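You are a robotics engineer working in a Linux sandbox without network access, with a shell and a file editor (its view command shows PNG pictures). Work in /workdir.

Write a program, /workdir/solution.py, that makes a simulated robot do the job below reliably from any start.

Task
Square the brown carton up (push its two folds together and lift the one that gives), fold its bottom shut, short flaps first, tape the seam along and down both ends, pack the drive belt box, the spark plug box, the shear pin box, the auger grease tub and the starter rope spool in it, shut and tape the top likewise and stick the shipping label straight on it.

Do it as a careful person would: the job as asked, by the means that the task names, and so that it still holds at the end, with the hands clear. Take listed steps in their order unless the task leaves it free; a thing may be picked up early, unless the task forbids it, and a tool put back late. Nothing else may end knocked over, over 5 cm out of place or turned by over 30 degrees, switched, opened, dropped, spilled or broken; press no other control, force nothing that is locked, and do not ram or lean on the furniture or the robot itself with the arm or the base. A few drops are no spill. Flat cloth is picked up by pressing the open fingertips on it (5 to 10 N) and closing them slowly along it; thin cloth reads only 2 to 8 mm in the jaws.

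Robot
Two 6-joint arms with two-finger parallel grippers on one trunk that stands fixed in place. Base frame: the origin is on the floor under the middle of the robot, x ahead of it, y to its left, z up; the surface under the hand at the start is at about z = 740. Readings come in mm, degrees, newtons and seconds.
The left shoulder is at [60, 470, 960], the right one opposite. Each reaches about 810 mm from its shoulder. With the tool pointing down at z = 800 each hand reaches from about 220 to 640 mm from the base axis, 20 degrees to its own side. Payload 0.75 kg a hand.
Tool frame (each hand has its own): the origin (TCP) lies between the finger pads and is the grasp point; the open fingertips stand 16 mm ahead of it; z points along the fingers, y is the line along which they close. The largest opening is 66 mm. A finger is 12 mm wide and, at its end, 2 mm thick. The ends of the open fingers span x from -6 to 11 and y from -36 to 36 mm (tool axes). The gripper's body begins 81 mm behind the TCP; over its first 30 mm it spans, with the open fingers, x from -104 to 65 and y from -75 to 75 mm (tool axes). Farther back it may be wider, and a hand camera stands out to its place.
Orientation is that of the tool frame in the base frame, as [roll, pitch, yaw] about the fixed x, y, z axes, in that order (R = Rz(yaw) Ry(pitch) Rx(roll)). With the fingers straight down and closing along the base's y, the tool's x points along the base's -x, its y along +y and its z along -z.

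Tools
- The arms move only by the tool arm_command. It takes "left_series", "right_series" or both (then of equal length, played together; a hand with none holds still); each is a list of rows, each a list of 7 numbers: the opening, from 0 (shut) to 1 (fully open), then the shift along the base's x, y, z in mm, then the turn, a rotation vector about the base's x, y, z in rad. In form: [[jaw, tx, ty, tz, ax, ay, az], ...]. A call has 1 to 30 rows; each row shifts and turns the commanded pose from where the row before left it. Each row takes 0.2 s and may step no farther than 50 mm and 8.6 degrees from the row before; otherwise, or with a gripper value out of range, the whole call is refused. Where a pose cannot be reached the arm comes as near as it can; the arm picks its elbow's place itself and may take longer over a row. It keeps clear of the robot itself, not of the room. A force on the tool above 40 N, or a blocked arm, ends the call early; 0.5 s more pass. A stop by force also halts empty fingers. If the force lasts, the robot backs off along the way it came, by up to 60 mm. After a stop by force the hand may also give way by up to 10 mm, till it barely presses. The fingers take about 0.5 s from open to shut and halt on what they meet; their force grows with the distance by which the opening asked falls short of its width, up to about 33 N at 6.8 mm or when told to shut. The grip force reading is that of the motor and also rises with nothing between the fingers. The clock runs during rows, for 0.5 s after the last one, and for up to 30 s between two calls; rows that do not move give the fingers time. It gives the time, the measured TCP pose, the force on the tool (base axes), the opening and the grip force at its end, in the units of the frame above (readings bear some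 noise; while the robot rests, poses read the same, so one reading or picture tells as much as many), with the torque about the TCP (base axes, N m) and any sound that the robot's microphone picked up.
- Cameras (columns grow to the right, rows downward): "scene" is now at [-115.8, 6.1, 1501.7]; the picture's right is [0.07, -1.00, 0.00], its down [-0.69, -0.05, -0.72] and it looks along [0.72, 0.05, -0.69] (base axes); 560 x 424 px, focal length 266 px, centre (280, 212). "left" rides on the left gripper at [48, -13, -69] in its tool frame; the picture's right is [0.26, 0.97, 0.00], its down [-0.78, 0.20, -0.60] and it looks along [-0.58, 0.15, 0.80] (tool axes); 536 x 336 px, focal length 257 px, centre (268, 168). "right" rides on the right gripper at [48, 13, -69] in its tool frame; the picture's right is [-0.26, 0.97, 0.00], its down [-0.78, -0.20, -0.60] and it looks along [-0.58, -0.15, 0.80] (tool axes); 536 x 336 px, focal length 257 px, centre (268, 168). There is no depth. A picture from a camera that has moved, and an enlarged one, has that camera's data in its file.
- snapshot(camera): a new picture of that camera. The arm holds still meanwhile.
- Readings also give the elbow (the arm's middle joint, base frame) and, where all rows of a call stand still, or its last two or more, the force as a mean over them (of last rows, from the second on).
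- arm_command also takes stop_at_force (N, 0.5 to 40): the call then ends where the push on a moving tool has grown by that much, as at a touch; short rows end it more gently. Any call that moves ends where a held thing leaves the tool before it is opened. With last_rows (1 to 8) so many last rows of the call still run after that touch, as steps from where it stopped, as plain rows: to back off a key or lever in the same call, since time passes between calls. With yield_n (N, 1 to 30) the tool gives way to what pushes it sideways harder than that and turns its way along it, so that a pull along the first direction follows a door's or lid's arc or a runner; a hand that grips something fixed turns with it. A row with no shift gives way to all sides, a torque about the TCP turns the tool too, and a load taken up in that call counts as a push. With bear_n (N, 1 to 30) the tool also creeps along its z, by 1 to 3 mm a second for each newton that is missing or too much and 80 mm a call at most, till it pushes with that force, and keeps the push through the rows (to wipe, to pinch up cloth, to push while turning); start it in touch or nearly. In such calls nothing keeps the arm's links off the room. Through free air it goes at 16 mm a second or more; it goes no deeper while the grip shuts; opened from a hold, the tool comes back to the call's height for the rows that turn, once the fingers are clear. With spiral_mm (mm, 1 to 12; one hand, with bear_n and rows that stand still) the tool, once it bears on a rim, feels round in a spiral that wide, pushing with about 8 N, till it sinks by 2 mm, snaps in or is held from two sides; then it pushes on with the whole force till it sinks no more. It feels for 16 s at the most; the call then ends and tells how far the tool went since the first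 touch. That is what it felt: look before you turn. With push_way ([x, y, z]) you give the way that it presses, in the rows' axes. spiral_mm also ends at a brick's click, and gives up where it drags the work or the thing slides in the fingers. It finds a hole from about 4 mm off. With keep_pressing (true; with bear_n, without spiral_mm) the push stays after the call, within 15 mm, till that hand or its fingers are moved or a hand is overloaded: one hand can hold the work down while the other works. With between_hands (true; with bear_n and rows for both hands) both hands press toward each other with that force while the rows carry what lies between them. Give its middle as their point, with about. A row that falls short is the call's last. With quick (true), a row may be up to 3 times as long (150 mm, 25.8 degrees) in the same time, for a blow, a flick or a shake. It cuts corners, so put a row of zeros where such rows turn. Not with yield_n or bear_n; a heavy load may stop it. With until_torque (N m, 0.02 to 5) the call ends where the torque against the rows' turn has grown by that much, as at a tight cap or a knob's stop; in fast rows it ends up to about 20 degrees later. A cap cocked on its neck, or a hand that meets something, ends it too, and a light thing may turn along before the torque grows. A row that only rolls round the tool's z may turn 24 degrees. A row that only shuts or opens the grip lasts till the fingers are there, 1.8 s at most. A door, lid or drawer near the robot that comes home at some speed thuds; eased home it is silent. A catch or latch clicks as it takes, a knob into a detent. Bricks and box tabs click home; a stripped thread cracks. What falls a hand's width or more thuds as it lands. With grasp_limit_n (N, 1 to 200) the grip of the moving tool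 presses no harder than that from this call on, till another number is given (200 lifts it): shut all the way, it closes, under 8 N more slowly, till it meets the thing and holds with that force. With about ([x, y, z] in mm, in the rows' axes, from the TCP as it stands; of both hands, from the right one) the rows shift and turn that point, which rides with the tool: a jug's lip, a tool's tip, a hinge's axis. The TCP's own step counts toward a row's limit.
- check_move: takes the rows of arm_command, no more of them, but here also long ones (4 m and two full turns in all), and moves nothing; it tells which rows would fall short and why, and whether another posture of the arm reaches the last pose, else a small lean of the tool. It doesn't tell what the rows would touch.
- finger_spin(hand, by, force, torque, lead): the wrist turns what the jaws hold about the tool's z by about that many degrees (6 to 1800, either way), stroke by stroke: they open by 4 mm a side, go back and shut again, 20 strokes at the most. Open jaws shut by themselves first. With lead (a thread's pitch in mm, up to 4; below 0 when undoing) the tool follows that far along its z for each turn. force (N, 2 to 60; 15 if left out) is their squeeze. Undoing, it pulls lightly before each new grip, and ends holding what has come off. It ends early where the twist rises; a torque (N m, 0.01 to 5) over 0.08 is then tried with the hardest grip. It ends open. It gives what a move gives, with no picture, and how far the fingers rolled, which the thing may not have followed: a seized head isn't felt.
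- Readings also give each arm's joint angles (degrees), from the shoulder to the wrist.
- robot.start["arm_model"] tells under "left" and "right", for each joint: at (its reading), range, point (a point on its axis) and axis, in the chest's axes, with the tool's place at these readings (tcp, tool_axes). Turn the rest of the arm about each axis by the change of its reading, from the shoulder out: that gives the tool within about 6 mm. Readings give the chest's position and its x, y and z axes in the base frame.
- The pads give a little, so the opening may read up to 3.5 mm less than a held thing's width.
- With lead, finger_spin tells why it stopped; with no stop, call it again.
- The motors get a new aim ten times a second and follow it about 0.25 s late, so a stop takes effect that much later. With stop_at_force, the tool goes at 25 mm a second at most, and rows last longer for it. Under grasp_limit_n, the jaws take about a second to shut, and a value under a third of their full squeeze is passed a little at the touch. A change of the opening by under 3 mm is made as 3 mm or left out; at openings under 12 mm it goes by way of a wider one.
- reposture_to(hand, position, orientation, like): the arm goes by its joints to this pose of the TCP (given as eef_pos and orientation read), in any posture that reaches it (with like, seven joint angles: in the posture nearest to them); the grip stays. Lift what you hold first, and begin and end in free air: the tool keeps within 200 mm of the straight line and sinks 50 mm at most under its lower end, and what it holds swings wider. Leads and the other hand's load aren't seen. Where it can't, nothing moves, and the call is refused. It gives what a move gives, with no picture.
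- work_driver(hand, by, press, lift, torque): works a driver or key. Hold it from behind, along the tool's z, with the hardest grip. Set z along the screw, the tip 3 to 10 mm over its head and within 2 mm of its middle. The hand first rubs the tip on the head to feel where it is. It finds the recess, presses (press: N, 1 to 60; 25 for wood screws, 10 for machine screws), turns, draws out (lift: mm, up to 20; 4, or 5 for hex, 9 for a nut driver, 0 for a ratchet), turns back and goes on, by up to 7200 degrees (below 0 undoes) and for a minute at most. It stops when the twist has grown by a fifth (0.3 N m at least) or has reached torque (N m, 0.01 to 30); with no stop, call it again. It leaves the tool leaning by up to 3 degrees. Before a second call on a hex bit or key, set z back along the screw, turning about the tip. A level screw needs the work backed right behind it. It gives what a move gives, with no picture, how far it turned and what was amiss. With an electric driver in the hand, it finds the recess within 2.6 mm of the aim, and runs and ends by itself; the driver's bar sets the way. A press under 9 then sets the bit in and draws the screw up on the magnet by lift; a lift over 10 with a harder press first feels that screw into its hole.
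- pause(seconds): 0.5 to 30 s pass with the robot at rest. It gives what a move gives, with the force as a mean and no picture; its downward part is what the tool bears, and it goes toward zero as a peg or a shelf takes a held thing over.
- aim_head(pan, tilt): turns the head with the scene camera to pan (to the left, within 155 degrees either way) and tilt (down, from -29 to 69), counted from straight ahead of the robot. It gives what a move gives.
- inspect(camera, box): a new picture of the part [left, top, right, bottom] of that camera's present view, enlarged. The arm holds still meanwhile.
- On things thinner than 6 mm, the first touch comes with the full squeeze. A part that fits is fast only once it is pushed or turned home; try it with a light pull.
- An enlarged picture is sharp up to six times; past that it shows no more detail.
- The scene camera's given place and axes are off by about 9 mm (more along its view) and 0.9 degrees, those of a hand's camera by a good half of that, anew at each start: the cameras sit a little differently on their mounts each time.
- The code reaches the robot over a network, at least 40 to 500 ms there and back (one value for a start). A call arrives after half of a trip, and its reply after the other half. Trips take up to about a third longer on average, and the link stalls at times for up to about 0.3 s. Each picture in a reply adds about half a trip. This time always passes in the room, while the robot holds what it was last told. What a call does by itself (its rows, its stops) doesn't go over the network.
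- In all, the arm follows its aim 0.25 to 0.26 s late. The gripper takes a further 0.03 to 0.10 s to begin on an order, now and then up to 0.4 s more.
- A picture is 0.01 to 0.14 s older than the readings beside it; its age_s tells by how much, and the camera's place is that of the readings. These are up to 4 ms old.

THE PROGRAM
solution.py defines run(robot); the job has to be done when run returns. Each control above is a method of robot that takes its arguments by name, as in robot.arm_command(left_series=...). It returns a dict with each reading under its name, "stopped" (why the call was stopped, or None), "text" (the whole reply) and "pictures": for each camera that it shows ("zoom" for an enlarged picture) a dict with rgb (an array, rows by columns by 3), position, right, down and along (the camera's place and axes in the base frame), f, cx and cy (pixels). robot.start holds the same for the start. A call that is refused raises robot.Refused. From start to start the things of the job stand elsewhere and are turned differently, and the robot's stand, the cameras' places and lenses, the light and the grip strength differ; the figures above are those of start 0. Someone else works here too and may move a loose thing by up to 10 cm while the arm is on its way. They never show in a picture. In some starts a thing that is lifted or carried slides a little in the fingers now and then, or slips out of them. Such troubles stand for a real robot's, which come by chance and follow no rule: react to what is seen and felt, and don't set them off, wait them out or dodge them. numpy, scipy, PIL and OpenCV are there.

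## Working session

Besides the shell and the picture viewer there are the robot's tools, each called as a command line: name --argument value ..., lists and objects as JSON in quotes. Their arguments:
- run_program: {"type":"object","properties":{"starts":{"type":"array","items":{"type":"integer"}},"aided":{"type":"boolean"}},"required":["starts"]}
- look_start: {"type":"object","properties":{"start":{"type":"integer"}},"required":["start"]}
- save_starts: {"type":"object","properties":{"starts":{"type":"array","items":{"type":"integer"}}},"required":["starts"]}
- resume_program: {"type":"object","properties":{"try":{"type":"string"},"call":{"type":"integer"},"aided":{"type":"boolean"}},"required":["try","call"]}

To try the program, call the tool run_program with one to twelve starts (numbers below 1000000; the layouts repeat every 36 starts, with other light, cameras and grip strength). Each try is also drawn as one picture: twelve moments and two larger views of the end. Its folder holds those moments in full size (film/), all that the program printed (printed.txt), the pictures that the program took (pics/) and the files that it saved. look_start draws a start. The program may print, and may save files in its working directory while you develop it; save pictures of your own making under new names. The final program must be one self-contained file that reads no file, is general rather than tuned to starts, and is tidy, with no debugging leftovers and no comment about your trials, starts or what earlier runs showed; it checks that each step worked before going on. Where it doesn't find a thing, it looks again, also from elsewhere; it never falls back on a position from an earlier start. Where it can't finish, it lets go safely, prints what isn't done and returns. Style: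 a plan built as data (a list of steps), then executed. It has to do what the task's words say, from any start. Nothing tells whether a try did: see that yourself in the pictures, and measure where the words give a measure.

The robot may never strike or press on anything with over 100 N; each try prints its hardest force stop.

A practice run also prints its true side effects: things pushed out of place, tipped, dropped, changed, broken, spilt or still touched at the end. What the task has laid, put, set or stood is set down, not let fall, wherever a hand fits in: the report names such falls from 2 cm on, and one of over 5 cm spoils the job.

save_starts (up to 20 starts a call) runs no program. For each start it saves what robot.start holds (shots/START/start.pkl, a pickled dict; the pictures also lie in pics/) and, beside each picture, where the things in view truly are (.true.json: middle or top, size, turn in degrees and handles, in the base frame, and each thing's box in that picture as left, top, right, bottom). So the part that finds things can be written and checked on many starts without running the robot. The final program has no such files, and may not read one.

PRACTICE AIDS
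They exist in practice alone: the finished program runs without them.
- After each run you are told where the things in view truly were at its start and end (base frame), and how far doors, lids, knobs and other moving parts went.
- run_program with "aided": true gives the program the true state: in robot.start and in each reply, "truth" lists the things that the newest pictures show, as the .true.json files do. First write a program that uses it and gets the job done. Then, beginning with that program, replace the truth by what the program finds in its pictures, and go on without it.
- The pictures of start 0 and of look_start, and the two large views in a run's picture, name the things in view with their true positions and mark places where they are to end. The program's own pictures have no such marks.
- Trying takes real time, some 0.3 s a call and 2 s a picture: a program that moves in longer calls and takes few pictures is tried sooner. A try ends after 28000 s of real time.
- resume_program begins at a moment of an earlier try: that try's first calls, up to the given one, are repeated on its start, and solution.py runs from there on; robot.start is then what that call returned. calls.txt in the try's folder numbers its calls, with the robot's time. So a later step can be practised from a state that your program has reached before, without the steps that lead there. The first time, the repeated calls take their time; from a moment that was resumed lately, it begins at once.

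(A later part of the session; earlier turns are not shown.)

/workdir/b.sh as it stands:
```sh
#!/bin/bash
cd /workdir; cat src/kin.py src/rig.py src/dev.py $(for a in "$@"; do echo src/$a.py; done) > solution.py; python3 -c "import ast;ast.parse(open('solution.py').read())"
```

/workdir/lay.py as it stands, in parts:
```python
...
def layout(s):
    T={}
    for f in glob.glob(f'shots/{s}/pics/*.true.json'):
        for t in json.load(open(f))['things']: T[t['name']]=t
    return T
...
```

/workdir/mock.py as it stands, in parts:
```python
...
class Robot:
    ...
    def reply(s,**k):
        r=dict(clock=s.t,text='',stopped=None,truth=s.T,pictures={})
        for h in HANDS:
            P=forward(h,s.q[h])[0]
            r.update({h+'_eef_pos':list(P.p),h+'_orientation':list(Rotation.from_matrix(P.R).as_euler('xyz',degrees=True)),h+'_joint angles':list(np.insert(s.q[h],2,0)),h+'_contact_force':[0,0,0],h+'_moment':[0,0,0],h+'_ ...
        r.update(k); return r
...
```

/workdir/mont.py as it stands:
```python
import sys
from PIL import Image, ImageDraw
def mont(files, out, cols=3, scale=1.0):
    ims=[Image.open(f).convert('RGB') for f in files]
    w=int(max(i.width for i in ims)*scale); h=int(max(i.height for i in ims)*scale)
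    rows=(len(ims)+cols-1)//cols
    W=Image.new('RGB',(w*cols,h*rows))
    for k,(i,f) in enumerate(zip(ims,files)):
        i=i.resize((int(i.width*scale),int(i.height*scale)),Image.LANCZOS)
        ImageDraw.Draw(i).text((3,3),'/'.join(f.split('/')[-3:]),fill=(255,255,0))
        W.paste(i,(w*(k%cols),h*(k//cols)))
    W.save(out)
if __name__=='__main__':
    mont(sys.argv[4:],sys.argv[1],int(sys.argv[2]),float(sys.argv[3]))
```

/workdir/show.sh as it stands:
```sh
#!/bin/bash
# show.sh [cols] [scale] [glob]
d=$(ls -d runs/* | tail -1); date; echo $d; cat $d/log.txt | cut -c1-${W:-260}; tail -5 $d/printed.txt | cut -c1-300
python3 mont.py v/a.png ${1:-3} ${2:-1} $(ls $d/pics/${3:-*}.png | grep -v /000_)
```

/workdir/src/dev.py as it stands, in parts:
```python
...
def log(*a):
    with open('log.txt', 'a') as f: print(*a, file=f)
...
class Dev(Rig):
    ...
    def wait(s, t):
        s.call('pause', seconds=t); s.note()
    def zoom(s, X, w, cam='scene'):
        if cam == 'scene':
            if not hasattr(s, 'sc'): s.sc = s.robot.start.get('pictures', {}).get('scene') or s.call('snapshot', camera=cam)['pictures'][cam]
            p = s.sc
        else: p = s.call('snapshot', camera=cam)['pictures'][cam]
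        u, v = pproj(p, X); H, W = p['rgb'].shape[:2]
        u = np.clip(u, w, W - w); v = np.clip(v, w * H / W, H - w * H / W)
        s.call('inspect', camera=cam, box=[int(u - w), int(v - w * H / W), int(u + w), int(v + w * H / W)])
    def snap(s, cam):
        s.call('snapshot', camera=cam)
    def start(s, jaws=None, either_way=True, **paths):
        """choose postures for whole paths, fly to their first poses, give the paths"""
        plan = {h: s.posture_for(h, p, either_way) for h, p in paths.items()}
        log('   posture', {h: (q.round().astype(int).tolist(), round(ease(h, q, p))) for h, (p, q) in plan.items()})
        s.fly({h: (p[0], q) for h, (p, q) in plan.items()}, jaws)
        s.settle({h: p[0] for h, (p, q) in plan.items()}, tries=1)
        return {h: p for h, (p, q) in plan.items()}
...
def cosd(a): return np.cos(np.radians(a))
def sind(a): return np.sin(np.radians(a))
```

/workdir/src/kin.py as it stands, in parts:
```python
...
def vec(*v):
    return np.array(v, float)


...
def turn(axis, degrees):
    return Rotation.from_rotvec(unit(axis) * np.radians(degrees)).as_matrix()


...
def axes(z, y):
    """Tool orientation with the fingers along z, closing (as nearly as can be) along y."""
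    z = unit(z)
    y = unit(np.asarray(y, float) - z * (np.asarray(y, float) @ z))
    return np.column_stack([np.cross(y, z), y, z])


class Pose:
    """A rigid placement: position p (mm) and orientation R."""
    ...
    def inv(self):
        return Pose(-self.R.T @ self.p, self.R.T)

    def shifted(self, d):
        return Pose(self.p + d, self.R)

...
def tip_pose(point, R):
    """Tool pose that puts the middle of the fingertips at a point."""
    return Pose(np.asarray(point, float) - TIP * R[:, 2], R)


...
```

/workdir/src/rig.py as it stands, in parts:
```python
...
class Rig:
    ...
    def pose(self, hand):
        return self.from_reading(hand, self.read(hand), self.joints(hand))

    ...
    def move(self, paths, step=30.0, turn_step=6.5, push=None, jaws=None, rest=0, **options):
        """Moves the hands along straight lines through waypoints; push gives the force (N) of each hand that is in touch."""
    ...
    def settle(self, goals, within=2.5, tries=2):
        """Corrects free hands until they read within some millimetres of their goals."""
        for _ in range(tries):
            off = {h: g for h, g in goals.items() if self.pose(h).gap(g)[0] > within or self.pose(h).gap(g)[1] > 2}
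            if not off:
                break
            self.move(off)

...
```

resume_program --try "040_start22" --call 79 --aided true

```text
start 22: the program ran to its end; ended at 156 s after 22 calls; force stops 0; side effects: spares back bottom is still touched; spares front bottom is still touched; picture: runs/041_start22/film.png
truly, at the start (base frame, mm): drive belt box middle [562.0, 139.0, 753.0], turned -174.0 degrees; brown carton inside top [325.0, 70.0, 818.0], turned -90.0 degrees; spark plug box middle [374.0, 417.0, 752.0], turned 113.0 degrees; shear pin box middle [587.0, 270.0, 754.0], turned -155.0 degrees; auger grease tub middle [540.0, 34.0, 758.0], turned -16.0 degrees; starter rope spool middle [289.0, 379.0, 755.0], turned -103.0 degrees; shipping label middle [515.0, -275.0, 815.0], turned -90.0 degrees; brown carton back bottom flap middle [281.0, -80.0, 751.0], turned to 0.0 degrees (shut 90.0, open 0.0); brown carton back wall middle [370.0, -80.0, 751.0], turned to 178.0 degrees (shut 90.0, open 0.0); brown carton front bottom flap middle [281.0, 70.0, 742.0], turned to 0.0 degrees (shut 90.0, open 0.0); brown carton left bottom flap middle [285.0, 105.0, 748.0], turned to 0.0 degrees (shut 90.0, open 0.0); brown carton back top flap middle [459.0, -80.0, 751.0], turned to 0.0 degrees (shut 90.0, open 0.0); brown carton left wall middle [370.0, 105.0, 748.0], turned to 2.0 degrees (shut 90.0, open 0.0); brown carton front top flap middle [459.0, 70.0, 742.0], turned to 0.0 degrees (shut 90.0, open 0.0); brown carton left top flap middle [455.0, 105.0, 748.0], turned to 0.0 degrees (shut 90.0, open 0.0); label feeder middle [541.0, -275.0, 777.0], turned -90.0 degrees
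truly, at the end (base frame, mm): brown carton middle [374.0, 3.0, 866.0], turned 143.0 degrees; drive belt box middle [562.0, 139.0, 753.0], turned -174.0 degrees; brown carton inside top [329.0, -59.0, 911.0], turned 143.0 degrees; spark plug box middle [374.0, 417.0, 752.0], turned 113.0 degrees; starter rope spool middle [289.0, 379.0, 755.0], turned -103.0 degrees; shipping label middle [515.0, -275.0, 815.0], turned -90.0 degrees; brown carton right bottom flap middle [268.0, -15.0, 913.0], turned to 90.2 degrees (shut 90.0, open 0.0); brown carton front bottom flap middle [351.0, -28.0, 917.0], turned to 90.3 degrees (shut 90.0, open 0.0); brown carton back bottom flap middle [304.0, -89.0, 919.0], turned to 87.1 degrees (shut 90.0, open 0.0); brown carton right wall middle [238.0, 8.0, 866.0], turned to 89.2 degrees (shut 90.0, open 0.0); brown carton back wall middle [281.0, -119.0, 866.0], turned to 90.8 degrees (shut 90.0, open 0.0); brown carton left bottom flap middle [387.0, -102.0, 913.0], turned to 90.1 degrees (shut 90.0, open 0.0); brown carton right top flap middle [238.0, 8.0, 781.0], turned to -0.0 degrees (shut 90.0, open 0.0); brown carton left wall middle [417.0, -125.0, 866.0], turned to 89.2 degrees (shut 90.0, open 0.0); brown carton back top flap middle [282.0, -119.0, 778.0], turned to 1.7 degrees (shut 90.0, open 0.0); red tape gun middle [374.0, -416.0, 769.0], turned 10.0 degrees
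truly, parts that move: brown carton back bottom flap turns from 90 (shut) to 0 (open) degrees: 0 at the start, -35.9 to 90.3 on the way, 87.1 at the end; brown carton back wall turns from 90 (shut) to 0 (open) degrees: 178 at the start, 89.6 to 178 on the way, 90.8 at the end; brown carton front bottom flap turns from 90 (shut) to 0 (open) degrees: 0 at the start, -38.7 to 90.3 on the way, 90.3 at the end; brown carton left bottom flap turns from 90 (shut) to 0 (open) degrees: 0 at the start, 0 to 156.8 on the way, 90.1 at the end; brown carton back top flap turns from 90 (shut) to 0 (open) degrees: 0 at the start, -0.1 to 3.5 on the way, 1.7 at the end; brown carton left wall turns from 90 (shut) to 0 (open) degrees: 2 at the start, 2 to 90.4 on the way, 89.2 at the end; brown carton front top flap turns from 90 (shut) to 0 (open) degrees: 0 at the start, -0.9 to 1.2 on the way, -0.9 at the end; brown carton left top flap turns from 90 (shut) to 0 (open) degrees: 0 at the start, 0 to 0 on the way, -0 at the end
```

```bash
cd /workdir && ./show.sh
```

```text
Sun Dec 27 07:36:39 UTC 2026
runs/041_start22
#0 t125 start || BBF=-16 FBF=-16 LBF=83 LW=88 RBF=87 RW=88 car 368 -4 866 y144 t90
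#1 t126 start
rim [321.  -64.5 916.5] 143.930590100419
#2 t128 long above |l 247 66 1062 e -2 -1 17 F 2 -6 2 w0 |r 404 -187 1058 e 2 1 11 F 5 3 1 w0
   posture {'left': ([33, 26, 79, 51, 68, -28], 39), 'right': ([78, -25, 141, -54, 39, 142], 19)}
#3 t133 long above |l 412 71 992 e -1 3 -4 F -3 2 0 w0 |r 221 -194 1003 e -2 -2 7 F 0 3 1 w0
#4 t134 long above |l 413 67 992 e 1 0 -3 F 7 -5 0 w0 |r 223 -192 991 e 0 0 -4 F 0 0 0 w0
#5 t136 long (-35, 58, 45) |l 390 38 976 e 0 1 3 F 0 0 2 w0 |r 245 -163 973 e 0 -1 0 F -1 -3 0 w0
#6 t137 long (0, 55, 45) |l 374 13 980 e 3 2 -2 F -4 7 0 w0 |r 264 -137 979 e -1 -1 -3 F -3 -5 -1 w0 || BBF=-6 FBF=-6 LBF=83 LW=87 RBF=87 RW=87 car 370 -2 866 y145 t90
#7 t138 long (15, 55, 45) |l 366 1 982 e 3 1 1 F -2 8 0 w0 |r 273 -124 980 e 0 0 -1 F -4 -8 -1 w0 || FBF=15 LBF=84 LW=89 RBF=87 RW=89 car 376 5 866 y144 t90
#8 t139 long (30, 55, 45) |l 359 -9 979 e 4 2 3 F 0 9 2 w0 |r 280 -113 977 e 0 0 1 F -5 -7 1 w0 || BBF=19 FBF=26 LBF=84 LW=90 RBF=87 RW=90 car 374 6 866 y144 t90
#9 t140 long (45, 52, 45) |l 350 -20 968 e 0 -1 2 F 3 4 5 w0 |r 287 -104 970 e 0 1 4 F -6 -7 5 w0 || BBF=32 FBF=43 LBF=86 LW=90 RBF=87 RW=90 car 375 8 866 y143 t90
#10 t141 long (60, 50, 45) |l 343 -27 959 e -2 -2 4 F 5 0 6 w0 |r 292 -97 960 e 1 3 6 F -3 -5 9 w0 || BBF=50 FBF=55 LBF=87 LW=90 RBF=88 RW=90 car 375 8 866 y143 t90
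#11 t142 long (75, 48, 42) |l 336 -32 945 e -6 -3 2 F 2 -3 8 w0 |r 294 -95 944 e 1 1 2 F -1 -2 9 w0 || BBF=73 FBF=69 LBF=89 LW=90 RBF=88 RW=90 car 374 6 866 y143 t90
#12 t144 long (88, 48, 42) |l 337 -32 931 e -4 -1 -1 F 1 -3 7 w0 |r 294 -94 934 e 0 0 1 F 1 3 11 w0 || BBF=90 FBF=82 LBF=90 LW=90 RBF=90 RW=90 car 373 6 866 y143 t90
#15 t145 long (40, 60, 45) |l 350 -18 962 e 2 2 -13 F 1 -1 -3 w0 |r 285 -108 965 e -2 -4 -10 F 3 4 -1 w0 || BBF=46 FBF=43 LBF=87 LW=90 RBF=87 RW=90 car 373 3 866 y143 t90
#16 t148 long (0, 110, 45) |l 373 10 1037 e 1 -1 0 F 1 -2 -2 w0 |r 264 -135 1036 e 0 1 -1 F 0 1 -3 w0 || BBF=46 FBF=41 LBF=86 LW=90 RBF=87 RW=90 car 373 3 866 y143 t90
rim [326.6 -58.  916.5] 143.13010235415598
#18 t150 press above |r 264 -305 1071 e 0 0 4 F 2 2 2 w0
   posture {'left': ([71, 22, 74, -19, 60, 40], 40)}
#19 t153 press above |l 291 -32 1009 e -1 0 -1 F 3 -8 1 w66
#20 t155 press |l 291 -29 941 e -2 3 7 F -4 2 26 w65 || BBF=87 FBF=90 LBF=90 LW=89 RBF=90 RW=89 car 374 3 866 y143 t90
None
```

View /workdir/v/a.png

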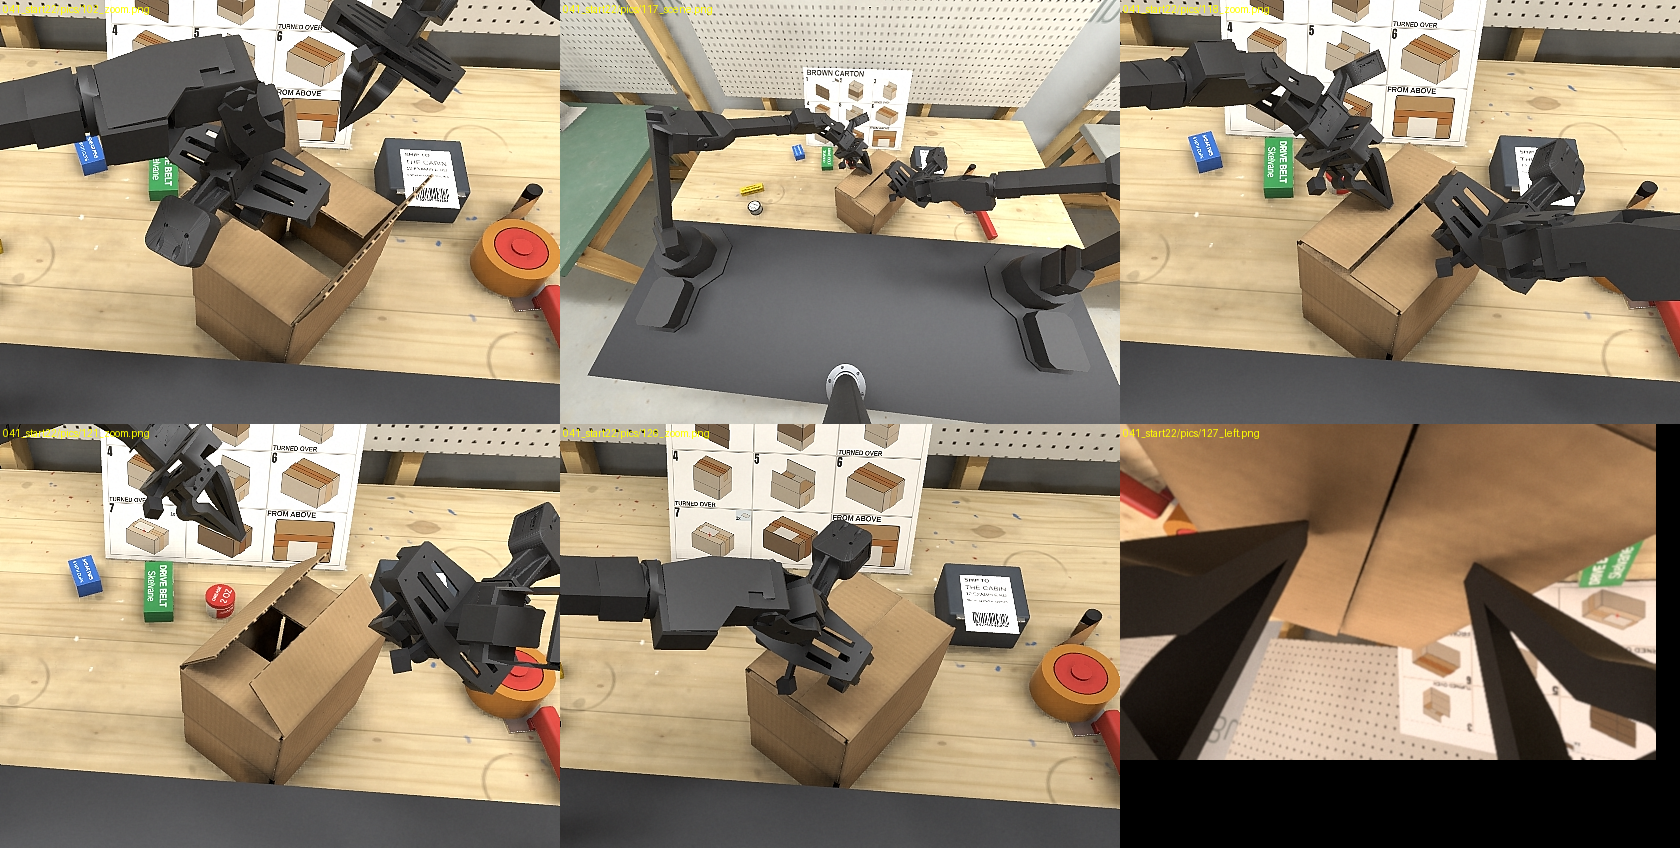

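```bash
cd /workdir && ls runs | tr '\n' ' '; ls v; python3 - <<'E'
from lay import layout
import json
T=layout(22)
for k,v in T.items():
    if 'gun' in k or 'label' in k or 'tape' in k: print(json.dumps(v))
E
for f in src/e5.py src/e6.py src/e4.py; do echo "# $f"; cat $f; done
```

```text
003_start0 004_start0 005_start0 006_start21 007_start21 008_start18 008_start21 008_start28 008_start29 009_start21 010_start21 011_start21 011_start3 012_start21 013_start21 014_start21 015_start21 016_start4 017_start4 018_start4 019_start4 020_start4 021_start4 022_start11 023_start22 024_start11 025_start11 026_start11 027_start11 028_start11 029_start11 030_start11 031_start22 031_start7 032_start22 032_start7 033_start22 033_start7 034_start22 035_start22 036_start22 037_start22 038_start22 039_start22 040_start22 041_start22 a.png
{"name": "shipping label", "centre": [515.0, -275.0, 815.0], "size": [76.0, 114.0, 0.0], "yaw": -90.0, "tilt": 0, "foot_top_z": [814.0, 816.0]}
{"name": "label feeder", "centre": [541.0, -275.0, 777.0], "size": [120.0, 118.0, 75.0], "yaw": -90.0, "tilt": 0, "foot_top_z": [740.0, 815.0]}
# src/e5.py
def run(robot):
    b = B(robot)
    b.fly('left', left=Pose([330, 25, 850], axes(-Z - 0.6 * Y, X)), flip=False, n=0)
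    take_gun(b)
    b.to('up', right=b.pose('right').shifted(Z * 150 + X * 50), n=0)
    b.fly('upright', right=use([400, -130, 830], 180, -30) @ HELD, flip=False)
    b.by('press', left=-Z * 92, step=15)
    b.snap('left')
    b.by('down', right=-Z * 50, step=10, rest=2)
    for i in range(4): b.by('down', right=-Z * 10, step=5, rest=2)
    b.snap('left')
    for i in range(4):
        b.by('roll', right=-X * 25, step=8, rest=2)
    b.snap('left')
    b.zoom(vec(350, -130, 780), 60)
    b.by('lift', right=Z * 50, step=8, rest=2)
    b.snap('left')
    b.zoom(vec(350, -130, 780), 60)
# src/e6.py
def run(robot):
    b = B(robot)
    for phi in (0, 30, -55):
        x = 410 if phi < 30 else 390
        b.fly('phi %d' % phi, right=use([x, -120, 800], 180, phi) @ HELD, flip=False, n=0)
        b.by('down', right=-Z * 62, step=10, rest=5)
        b.snap('left')
        b.by('roll', right=-X * 60, step=5, rest=2)
        b.by('lift', right=Z * 62, step=8, rest=2)
        b.snap('left')
# src/e4.py
def run(robot):
    b = B(robot)
    g = b.T['red tape gun']; c = vec(*g['centre']); h = vec(*g['handles'][0]); f = heading(g['yaw']); l = np.cross(Z, f)
    G = lambda a, s, z: vec(c[0], c[1], z) + a * f + s * l
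    Rd = axes(-Z, Y)
    b.fly('over', right=Pose(G(-20, 0, 920), Rd), left=Pose([380, 250, 1000], Rd), flip=False)
    b.snap('right')
    b.to('over2', right=Pose(G(60, 0, 850), Rd))
    b.snap('right')
    b.zoom(G(120, 0, 780), 80, 'right')
    b.to('over3', right=Pose(G(-70, -10, 850), Rd))
    b.snap('right')
    b.fly('side', right=Pose(G(40, 100, 830), axes(-Z, -X)), flip=False)
    b.snap('right')
    b.zoom(G(100, 0, 780), 100, 'right')
    b.to('up', right=Pose(G(40, 0, 950), Rd))
    b.fly('side2', right=Pose(G(40, -110, 830), axes(-Z, X)), flip=False)
    b.snap('right')
    b.zoom(G(100, 0, 780), 100, 'right')
    b.zoom(G(0, 0, 780), 60)
```

View /workdir/runs/041_start22/film.png

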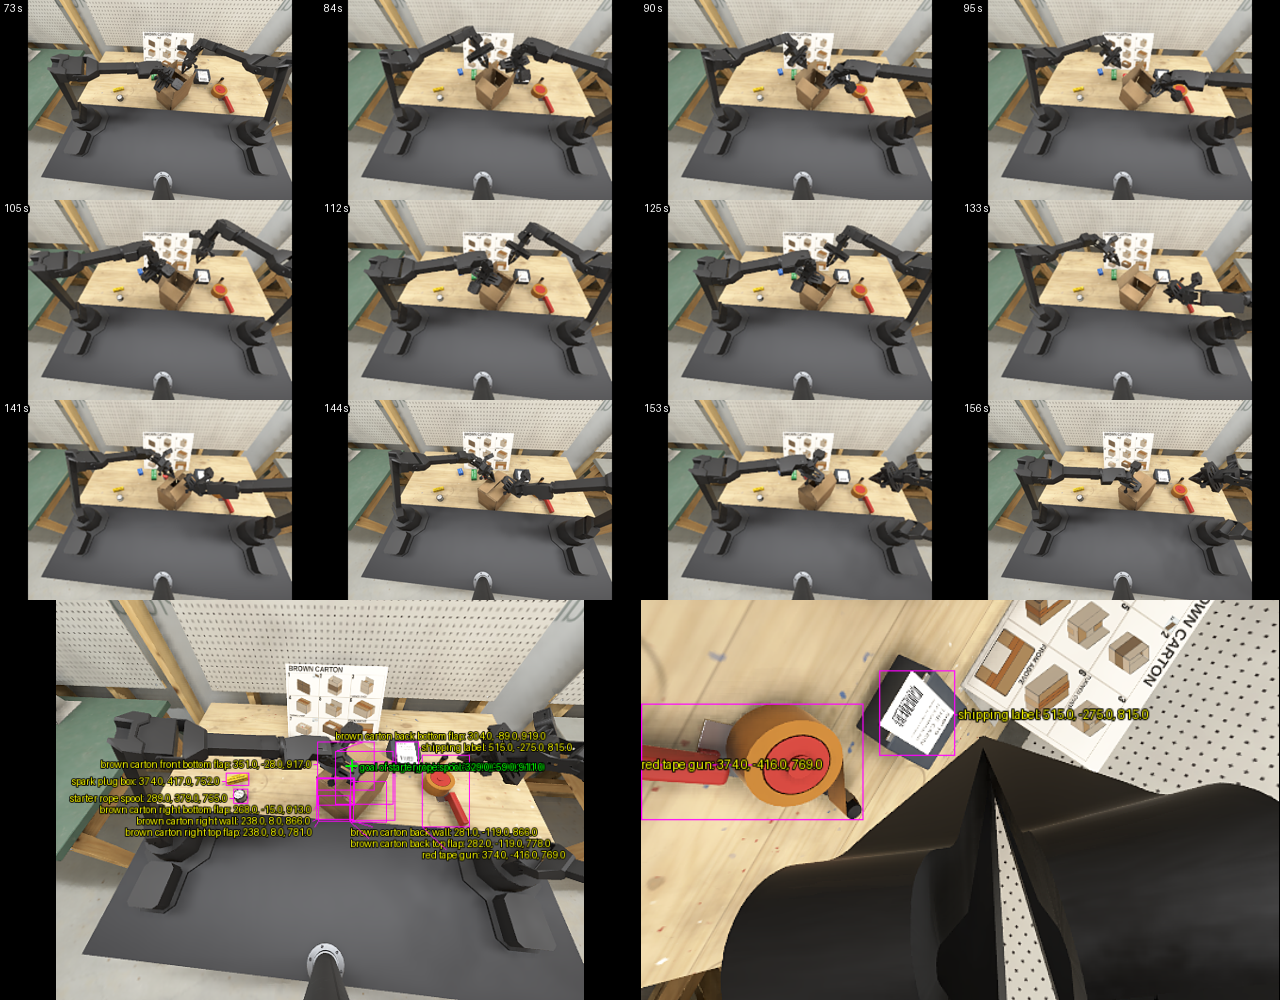

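```bash
cd /workdir && for d in runs/01[6-9]* runs/02[01]*; do echo $d; ls $d/pics | tr '\n' ' '; echo; done; python3 mont.py v/a.png 3 1 $(ls runs/016_start4/pics/*.png | grep -v /000_); python3 - <<'E'
import pickle,glob
from lay import layout
for s in (4,0,11):
    T=layout(s)
    for k,v in T.items():
        if 'gun' in k: print(v)
E
```

```text
runs/016_start4
000_left.json 000_left.png 000_right.json 000_right.png 000_scene.json 000_scene.png 003_right.json 003_right.png 007_right.json 007_right.png 008_right.json 008_right.png 009_zoom.json 009_zoom.png 012_right.json 012_right.png 016_right.json 016_right.png 017_right.json 017_right.png 018_zoom.json 018_zoom.png 024_right.json 024_right.png 025_right.json 025_right.png 026_zoom.json 026_zoom.png 027_zoom.json 027_zoom.png 
runs/017_start4
000_left.json 000_left.png 000_right.json 000_right.png 000_scene.json 000_scene.png 010_zoom.json 010_zoom.png 016_left.json 016_left.png 023_left.json 023_left.png 030_left.json 030_left.png 031_zoom.json 031_zoom.png 
runs/018_start4
000_left.json 000_left.png 000_right.json 000_right.png 000_scene.json 000_scene.png 016_left.json 016_left.png 023_left.json 023_left.png 030_left.json 030_left.png 031_zoom.json 031_zoom.png 
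runs/019_start4
032_zoom.json 032_zoom.png 033_right.json 033_right.png 
runs/020_start4
033_zoom.json 033_zoom.png 035_left.json 035_left.png 037_left.json 037_left.png 039_left.json 039_left.png 041_scene.json 041_scene.png 042_zoom.json 042_zoom.png 
runs/021_start4
020_left.json 020_left.png 024_left.json 024_left.png 028_left.json 028_left.png 032_left.json 032_left.png 036_left.json 036_left.png 040_left.json 040_left.png 
{'name': 'red tape gun', 'centre': [374.0, -477.0, 769.0], 'size': [307.0, 125.0, 58.0], 'yaw': 1.0, 'tilt': 0, 'foot_top_z': [740.0, 798.0], 'handles': [[281.0, -496.0, 769.0]]}
```

View /workdir/v/a.png

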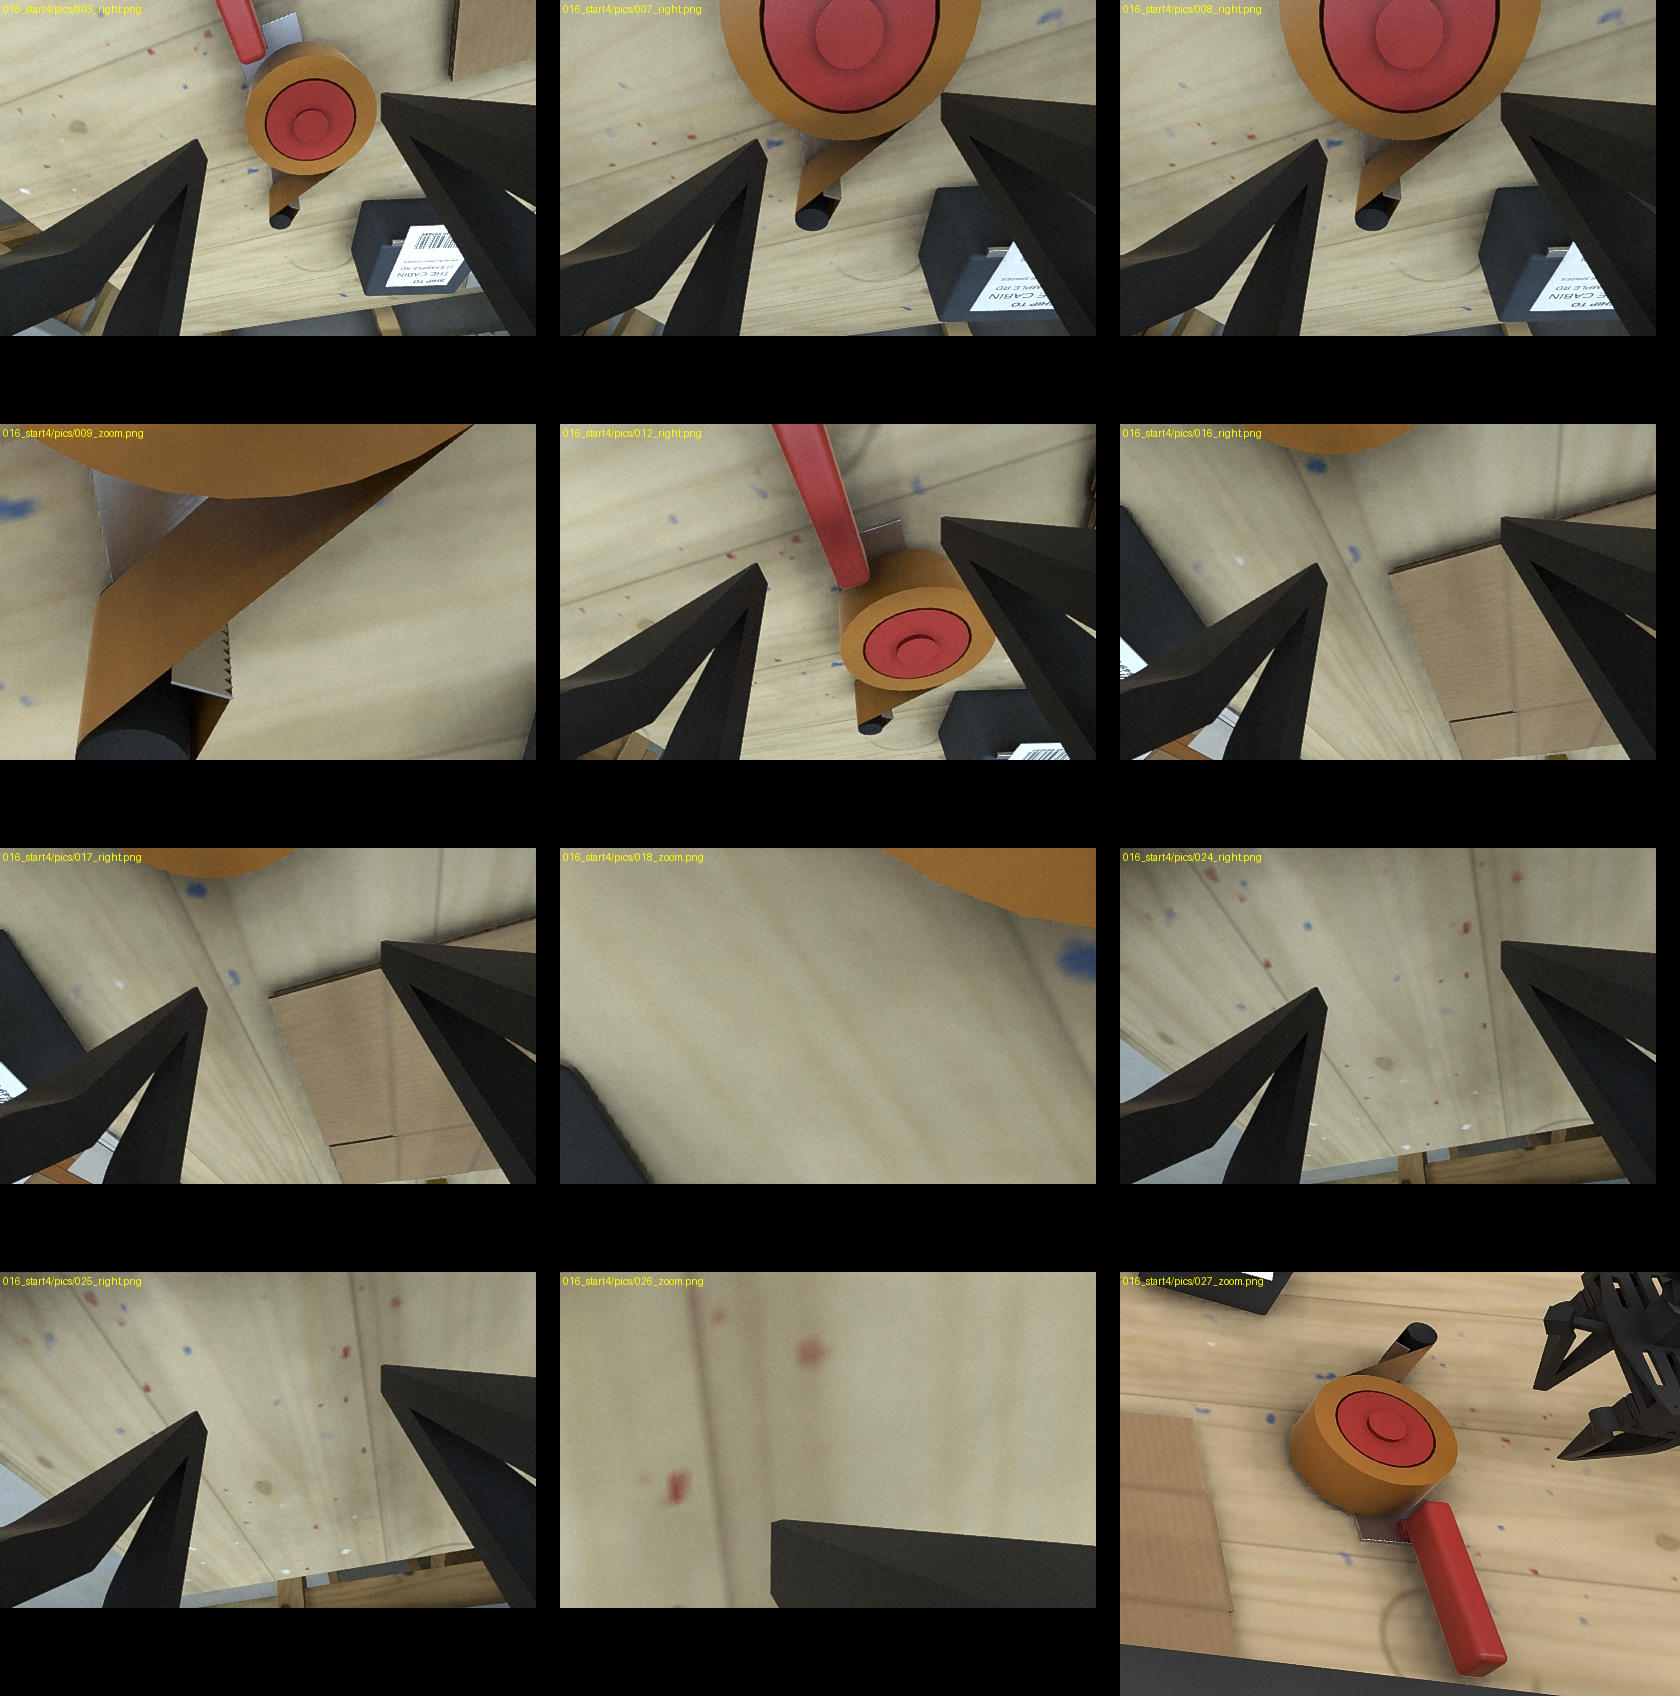

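```bash
cd /workdir && cat > src/e16.py <<'E'
def gun_lying(g):
    R = turn(Z, g['yaw']); return Pose(vec(*g['centre']) + R @ vec(141.5, -50.5, 0), R)
def run(robot):
    b = Dev(robot); b.wait(0.5)
    b.tag = 'look'
    b.start(right=[Pose([330, -400, 950], axes(-Z, Y))], either_way=False)
    b.snap('right')
    for lean, a, z in ((0, -48, 744), (25, -42, 745), (42, -38, 748)):
        g = b.T['red tape gun']; log(g)
        G = gun_lying(g) if 'MOCK' not in globals() else Pose([515, -470, 769])
        P = G @ tip_pose(vec(a - 141.5, 33.5, z - 769), axes(X * sind(lean) - Z * cosd(lean), Y))
        b.tag = f'above {lean}'
        b.start(jaws={'right': 45}, either_way=False, right=[P.shifted(70 * Z), P])
        b.move({'right': P}, step=15); b.settle({'right': P}, within=1.5)
        b.tag = 'grip'; b.move({}, jaws={'right': 0}, rest=4)
        log('moment', b.reply['right_moment'], b.reply['right_finger_force'])
        b.tag = 'lift'; b.move({'right': P.shifted(40 * Z)}, step=8, rest=4)
        b.snap('right'); log(b.T['red tape gun'], b.reply['right_moment'])
        b.zoom(G.p - 100 * X, 60)
        b.tag = 'down'; b.move({'right': P}, step=8, rest=2)
        b.move({}, jaws={'right': 45}, rest=3)
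        b.move({'right': P.shifted(90 * Z)})
        b.snap('right')
E
./b.sh e16; python3 mock.py 4
```

```text
  File "/workdir/mock.py", line 58, in <module>
    try: g['run'](r)
         ~~~~~~~~^^^
  File "/workdir/solution.py", line 414, in run
    b.start(jaws={'right': 45}, either_way=False, right=[P.shifted(70 * Z), P])
    ~~~~~~~^^^^^^^^^^^^^^^^^^^^^^^^^^^^^^^^^^^^^^^^^^^^^^^^^^^^^^^^^^^^^^^^^^^^
  File "/workdir/solution.py", line 381, in start
    plan = {h: s.posture_for(h, p, either_way) for h, p in paths.items()}
               ~~~~~~~~~~~~~^^^^^^^^^^^^^^^^^^
  File "/workdir/solution.py", line 304, in posture_for
    raise Stuck(f'the {hand} hand has no posture for {np.round(poses[0].p)}')
<run_path>.Stuck: the right hand has no posture for [ 325. -436.  830.]

time 18 tags 5
```

run_program --starts '[4]' --aided true

```text
start 4: the program crashed; ended at 19 s after 15 calls; force stops 0; side effects: none; picture: runs/042_start4/film.png
truly, at the start (base frame, mm): drive belt box middle [598.0, 80.0, 753.0], turned 106.0 degrees; brown carton inside top [260.0, -76.0, 818.0], turned -90.0 degrees; spark plug box middle [296.0, 106.0, 752.0], turned 86.0 degrees; shear pin box middle [365.0, 388.0, 754.0], turned 153.0 degrees; auger grease tub middle [277.0, 198.0, 758.0], turned -98.0 degrees; starter rope spool middle [487.0, 181.0, 755.0], turned -157.0 degrees; shipping label middle [609.0, -373.0, 815.0], turned -105.0 degrees; brown carton left wall middle [304.0, -41.0, 748.0], turned to 2.0 degrees (shut 90.0, open 0.0); brown carton front top flap middle [393.0, -76.0, 742.0], turned to 0.0 degrees (shut 90.0, open 0.0); brown carton left top flap middle [389.0, -41.0, 748.0], turned to 0.0 degrees (shut 90.0, open 0.0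); brown carton back wall middle [305.0, -226.0, 751.0], turned to 178.0 degrees (shut 90.0, open 0.0); brown carton back top flap middle [394.0, -226.0, 751.0], turned to 0.0 degrees (shut 90.0, open 0.0); brown carton left bottom flap middle [219.0, -41.0, 748.0], turned to 0.0 degrees (shut 90.0, open 0.0); brown carton back bottom flap middle [216.0, -226.0, 751.0], turned to 0.0 degrees (shut 90.0, open 0.0); red tape gun middle [374.0, -477.0, 769.0], turned 1.0 degrees
truly, at the end (base frame, mm): drive belt box middle [598.0, 80.0, 753.0], turned 106.0 degrees; brown carton inside top [260.0, -76.0, 818.0], turned -90.0 degrees; spark plug box middle [296.0, 106.0, 752.0], turned 86.0 degrees; shear pin box middle [365.0, 388.0, 754.0], turned 153.0 degrees; auger grease tub middle [277.0, 198.0, 758.0], turned -98.0 degrees; starter rope spool middle [487.0, 181.0, 755.0], turned -157.0 degrees; shipping label middle [609.0, -373.0, 815.0], turned -105.0 degrees; red tape gun middle [377.0, -481.0, 769.0], turned -3.0 degrees; brown carton right top flap middle [390.0, -261.0, 744.0], turned to -0.0 degrees (shut 90.0, open 0.0); brown carton back wall middle [305.0, -226.0, 751.0], turned to 178.0 degrees (shut 90.0, open 0.0); brown carton back top flap middle [394.0, -226.0, 751.0], turned to 0.0 degrees (shut 90.0, open 0.0); brown carton back bottom flap middle [216.0, -226.0, 751.0], turned to 0.0 degrees (shut 90.0, open 0.0); brown carton left top flap middle [389.0, -41.0, 748.0], turned to 0.0 degrees (shut 90.0, open 0.0); brown carton left wall middle [304.0, -41.0, 748.0], turned to 2.0 degrees (shut 90.0, open 0.0); label feeder middle [634.0, -380.0, 777.0], turned -105.0 degrees; brown carton front top flap middle [393.0, -76.0, 742.0], turned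 to 0.0 degrees (shut 90.0, open 0.0)
truly, parts that move: brown carton left wall turns from 90 (shut) to 0 (open) degrees: 2 at the start, 2 to 2 on the way, 2 at the end; brown carton front top flap turns from 90 (shut) to 0 (open) degrees: 0 at the start, 0 to 0 on the way, 0 at the end; brown carton left top flap turns from 90 (shut) to 0 (open) degrees: 0 at the start, 0 to 0 on the way, 0 at the end; brown carton back wall turns from 90 (shut) to 0 (open) degrees: 178 at the start, 178 to 178 on the way, 178 at the end; brown carton back top flap turns from 90 (shut) to 0 (open) degrees: 0 at the start, 0 to 0 on the way, 0 at the end; brown carton left bottom flap turns from 90 (shut) to 0 (open) degrees: 0 at the start, 0 to 0 on the way, 0 at the end; brown carton back bottom flap turns from 90 (shut) to 0 (open) degrees: 0 at the start, 0 to 0 on the way, 0 at the end; brown carton right wall turns from 90 (shut) to 0 (open) degrees: 2 at the start, 2 to 2 on the way, 2 at the end
Traceback (most recent call last):
  File "solution.py", line 414, in run
    b.start(jaws={'right': 45}, either_way=False, right=[P.shifted(70 * Z), P])
    ~~~~~~~^^^^^^^^^^^^^^^^^^^^^^^^^^^^^^^^^^^^^^^^^^^^^^^^^^^^^^^^^^^^^^^^^^^^
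  File "solution.py", line 381, in start
    plan = {h: s.posture_for(h, p, either_way) for h, p in paths.items()}
               ~~~~~~~~~~~~~^^^^^^^^^^^^^^^^^^
  File "solution.py", line 304, in posture_for
    raise Stuck(f'the {hand} hand has no posture for {np.round(poses[0].p)}')
<run_path>.Stuck: the right hand has no posture for [ 327. -495.  830.]
```

```bash
cd /workdir && ./show.sh 4 0.7
```

```text
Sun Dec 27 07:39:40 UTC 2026
runs/042_start4
#0 t0 start ||  gun 374 -477 769 y1 t0
#1 t1 start
   posture {'right': ([15, -11, 124, 0, 67, 15], 54)}
#2 t4 look |r 328 -398 955 e -2 2 5 F 4 2 0 w66
#3 t5 look |r 330 -402 950 e 0 -2 0 F 0 0 2 w66
{'name': 'red tape gun', 'centre': [374.0, -477.0, 769.0], 'size': [307.0, 125.0, 58.0], 'yaw': 1.0, 'tilt': 0, 'foot_top_z': [740.0, 798.0], 'handles': [[281.0, -496.0, 769.0]]}
   posture {'right': ([-5, 2, 137, 0, 41, -6], 17)}
#5 t8 above 0 |r 324 -492 830 e -2 3 0 F 0 2 2 w45
#6 t9 above 0 |r 326 -495 829 e 0 0 -1 F -4 1 2 w45
#7 t10 above 0 |r 326 -495 761 e 0 -1 1 F 1 -1 2 w45
#8 t12 grip |r 326 -495 760 e 0 0 -1 F 1 -2 9 w22
moment [-0.01, 0.12, 0.03] 32.8
#9 t14 lift |r 325 -494 798 e -2 0 -2 F -1 0 -8 w22 ||  gun 376 -479 797 y-2 t11
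{'name': 'red tape gun', 'centre': [376.0, -479.0, 797.0], 'size': [307.0, 125.0, 58.0], 'yaw': -2.0, 'tilt': 11, 'foot_top_z': [738.0, 855.0], 'handles': [[283.0, -493.0, 814.0]]} [-0.09, 0.09, 0.05]
#12 t16 down |r 328 -496 763 e 1 -1 3 F 0 0 3 w22 ||  gun 377 -480 770 y-2 t2
#13 t18 down |r 327 -496 762 e 0 0 0 F 1 0 2 w45 ||  gun 377 -481 769 y-3 t0
#14 t19 down |r 328 -495 849 e 2 0 -1 F 1 0 -4 w45
{'name': 'red tape gun', 'centre': [377.0, -481.0, 769.0], 'size': [307.0, 125.0, 58.0], 'yaw': -3.0, 'tilt': 0, 'foot_top_z': [740.0, 798.0], 'handles': [[283.0, -495.0, 769.0]]}
    plan = {h: s.posture_for(h, p, either_way) for h, p in paths.items()}
               ~~~~~~~~~~~~~^^^^^^^^^^^^^^^^^^
  File "solution.py", line 304, in posture_for
    raise Stuck(f'the {hand} hand has no posture for {np.round(poses[0].p)}')
<run_path>.Stuck: the right hand has no posture for [ 327. -495.  830.]
```

View /workdir/v/a.png

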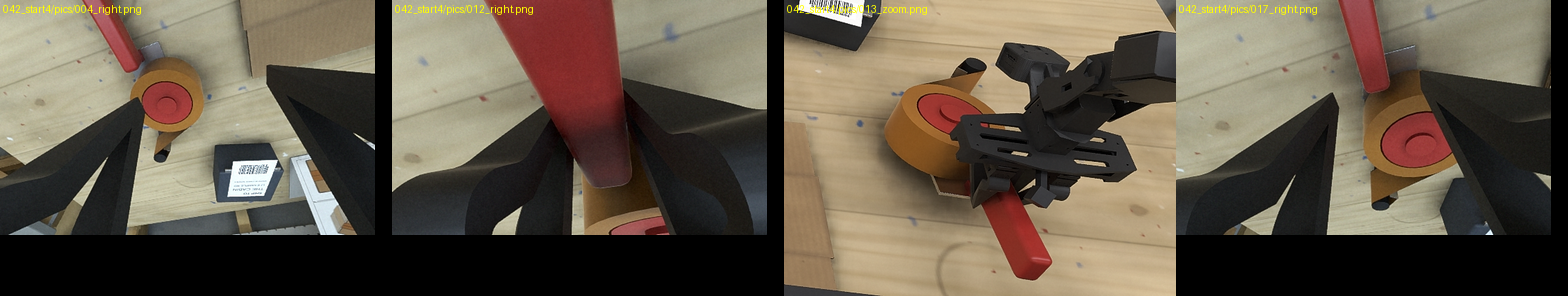

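```bash
cd /workdir && cat > src/e16.py <<'E'
def gun_lying(g):
    R = turn(Z, g['yaw']); return Pose(vec(*g['centre']) + R @ vec(141.5, -50.5, 0), R)
def inhand(b):
    g = b.T['red tape gun']; P = b.pose('right').inv()
    log('   gun in tool: centre', P @ vec(*g['centre']), 'handle', P @ vec(*g['handles'][0]), 'tilt', g['tilt'], 'M', b.reply['right_moment'])
def run(robot):
    b = Dev(robot); b.wait(0.5)
    for flip, a, z in ((1, -48, 744), (-1, -48, 744)):
        g = b.T['red tape gun']; log(g)
        G = gun_lying(g) if 'MOCK' not in globals() else Pose([515, -520, 769])
        P = G @ tip_pose(vec(a - 141.5, 33.5, z - 769), axes(-Z, flip * Y))
        b.tag = f'above {flip}'
        b.start(jaws={'right': 45}, either_way=False, right=[P.shifted(70 * Z), P])
        b.move({'right': P}, step=15); b.settle({'right': P}, within=1.5)
        b.tag = 'grip'; b.move({}, jaws={'right': 0}, rest=4)
        nose = G @ vec(0, 33.5, -29); r = np.linalg.norm((P @ vec(0, 0, -5)) - nose)
        arc = [P.shifted(G.R[:, 0] * r * (1 - cosd(t)) + Z * r * sind(t)) for t in (10, 20, 30, 40, 50, 60)]
        for i in (1, 3, 5):
            b.tag = f'lift {i}'; b.move({'right': arc[i - 1:i + 1]}, step=12, rest=2); inhand(b)
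        b.move({'right': arc[-1].shifted(60 * Z)}, rest=4); inhand(b)
        b.snap('right'); b.zoom(b.pose('right').p, 80)
        b.tag = 'weak'; b.move({}, jaws={'right': 0}, rest=4, grasp_limit_n=10); inhand(b)
        b.zoom(b.pose('right').p, 80)
        b.move({}, jaws={'right': 0}, rest=4, grasp_limit_n=200)
        b.tag = 'down'; b.move({'right': arc[::-1] + [P]}, step=12, rest=2); inhand(b)
        b.move({}, jaws={'right': 45}, rest=3)
        b.move({'right': P.shifted(90 * Z)})
        b.snap('right')
E
./b.sh e16; python3 mock.py 4
```

```text
  File "/workdir/mock.py", line 58, in <module>
    try: g['run'](r)
         ~~~~~~~~^^^
  File "/workdir/solution.py", line 414, in run
    b.start(jaws={'right': 45}, either_way=False, right=[P.shifted(70 * Z), P])
    ~~~~~~~^^^^^^^^^^^^^^^^^^^^^^^^^^^^^^^^^^^^^^^^^^^^^^^^^^^^^^^^^^^^^^^^^^^^
  File "/workdir/solution.py", line 381, in start
    plan = {h: s.posture_for(h, p, either_way) for h, p in paths.items()}
               ~~~~~~~~~~~~~^^^^^^^^^^^^^^^^^^
  File "/workdir/solution.py", line 304, in posture_for
    raise Stuck(f'the {hand} hand has no posture for {np.round(poses[0].p)}')
<run_path>.Stuck: the right hand has no posture for [ 326. -486.  830.]

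time 29 tags 7
```

```bash
cd /workdir && sed -i 's/((1, -48, 744), (-1, -48, 744))/((1, -48, 744), (1, -75, 750))/' src/e16.py && ./b.sh e16; python3 mock.py 4
```

```text
time 61 tags 7
```

run_program --starts '[4]' --aided true

```text
start 4: the program ran to its end; ended at 60 s after 39 calls; force stops 1, the hardest at 40 N; side effects: none; picture: runs/043_start4/film.png
truly, at the start (base frame, mm): drive belt box middle [598.0, 80.0, 753.0], turned 106.0 degrees; brown carton inside top [260.0, -76.0, 818.0], turned -90.0 degrees; spark plug box middle [296.0, 106.0, 752.0], turned 86.0 degrees; shear pin box middle [365.0, 388.0, 754.0], turned 153.0 degrees; auger grease tub middle [277.0, 198.0, 758.0], turned -98.0 degrees; starter rope spool middle [487.0, 181.0, 755.0], turned -157.0 degrees; shipping label middle [609.0, -373.0, 815.0], turned -105.0 degrees; brown carton left wall middle [304.0, -41.0, 748.0], turned to 2.0 degrees (shut 90.0, open 0.0); brown carton front top flap middle [393.0, -76.0, 742.0], turned to 0.0 degrees (shut 90.0, open 0.0); brown carton left top flap middle [389.0, -41.0, 748.0], turned to 0.0 degrees (shut 90.0, open 0.0); brown carton back wall middle [305.0, -226.0, 751.0], turned to 178.0 degrees (shut 90.0, open 0.0); brown carton back top flap middle [394.0, -226.0, 751.0], turned to 0.0 degrees (shut 90.0, open 0.0); brown carton left bottom flap middle [219.0, -41.0, 748.0], turned to 0.0 degrees (shut 90.0, open 0.0); brown carton back bottom flap middle [216.0, -226.0, 751.0], turned to 0.0 degrees (shut 90.0, open 0.0); red tape gun middle [374.0, -477.0, 769.0], turned 1.0 degrees
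truly, at the end (base frame, mm): drive belt box middle [598.0, 80.0, 753.0], turned 106.0 degrees; brown carton inside top [260.0, -76.0, 818.0], turned -90.0 degrees; spark plug box middle [296.0, 106.0, 752.0], turned 86.0 degrees; shear pin box middle [365.0, 388.0, 754.0], turned 153.0 degrees; auger grease tub middle [277.0, 198.0, 758.0], turned -98.0 degrees; starter rope spool middle [487.0, 181.0, 755.0], turned -157.0 degrees; shipping label middle [609.0, -373.0, 815.0], turned -105.0 degrees; red tape gun middle [374.0, -482.0, 767.0], turned 171.0 degrees; brown carton right top flap middle [390.0, -261.0, 744.0], turned to -0.0 degrees (shut 90.0, open 0.0); brown carton back wall middle [305.0, -226.0, 751.0], turned to 178.0 degrees (shut 90.0, open 0.0); brown carton back bottom flap middle [216.0, -226.0, 751.0], turned to 0.0 degrees (shut 90.0, open 0.0); brown carton back top flap middle [394.0, -226.0, 751.0], turned to 0.0 degrees (shut 90.0, open 0.0); brown carton left top flap middle [389.0, -41.0, 748.0], turned to 0.0 degrees (shut 90.0, open 0.0); brown carton left wall middle [304.0, -41.0, 748.0], turned to 2.0 degrees (shut 90.0, open 0.0); brown carton front top flap middle [393.0, -76.0, 742.0], turned to 0.0 degrees (shut 90.0, open 0.0); brown carton left bottom flap middle [219.0, -41.0, 748.0], turned to 0.0 degrees (shut 90.0, open 0.0)
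truly, parts that move: brown carton left wall turns from 90 (shut) to 0 (open) degrees: 2 at the start, 2 to 2 on the way, 2 at the end; brown carton front top flap turns from 90 (shut) to 0 (open) degrees: 0 at the start, 0 to 0 on the way, 0 at the end; brown carton left top flap turns from 90 (shut) to 0 (open) degrees: 0 at the start, 0 to 0 on the way, 0 at the end; brown carton back wall turns from 90 (shut) to 0 (open) degrees: 178 at the start, 178 to 178 on the way, 178 at the end; brown carton back top flap turns from 90 (shut) to 0 (open) degrees: 0 at the start, 0 to 0 on the way, 0 at the end; brown carton left bottom flap turns from 90 (shut) to 0 (open) degrees: 0 at the start, 0 to 0 on the way, 0 at the end; brown carton back bottom flap turns from 90 (shut) to 0 (open) degrees: 0 at the start, 0 to 0 on the way, 0 at the end; brown carton right top flap turns from 90 (shut) to 0 (open) degrees: -0 at the start, -0 to -0 on the way, -0 at the end
```

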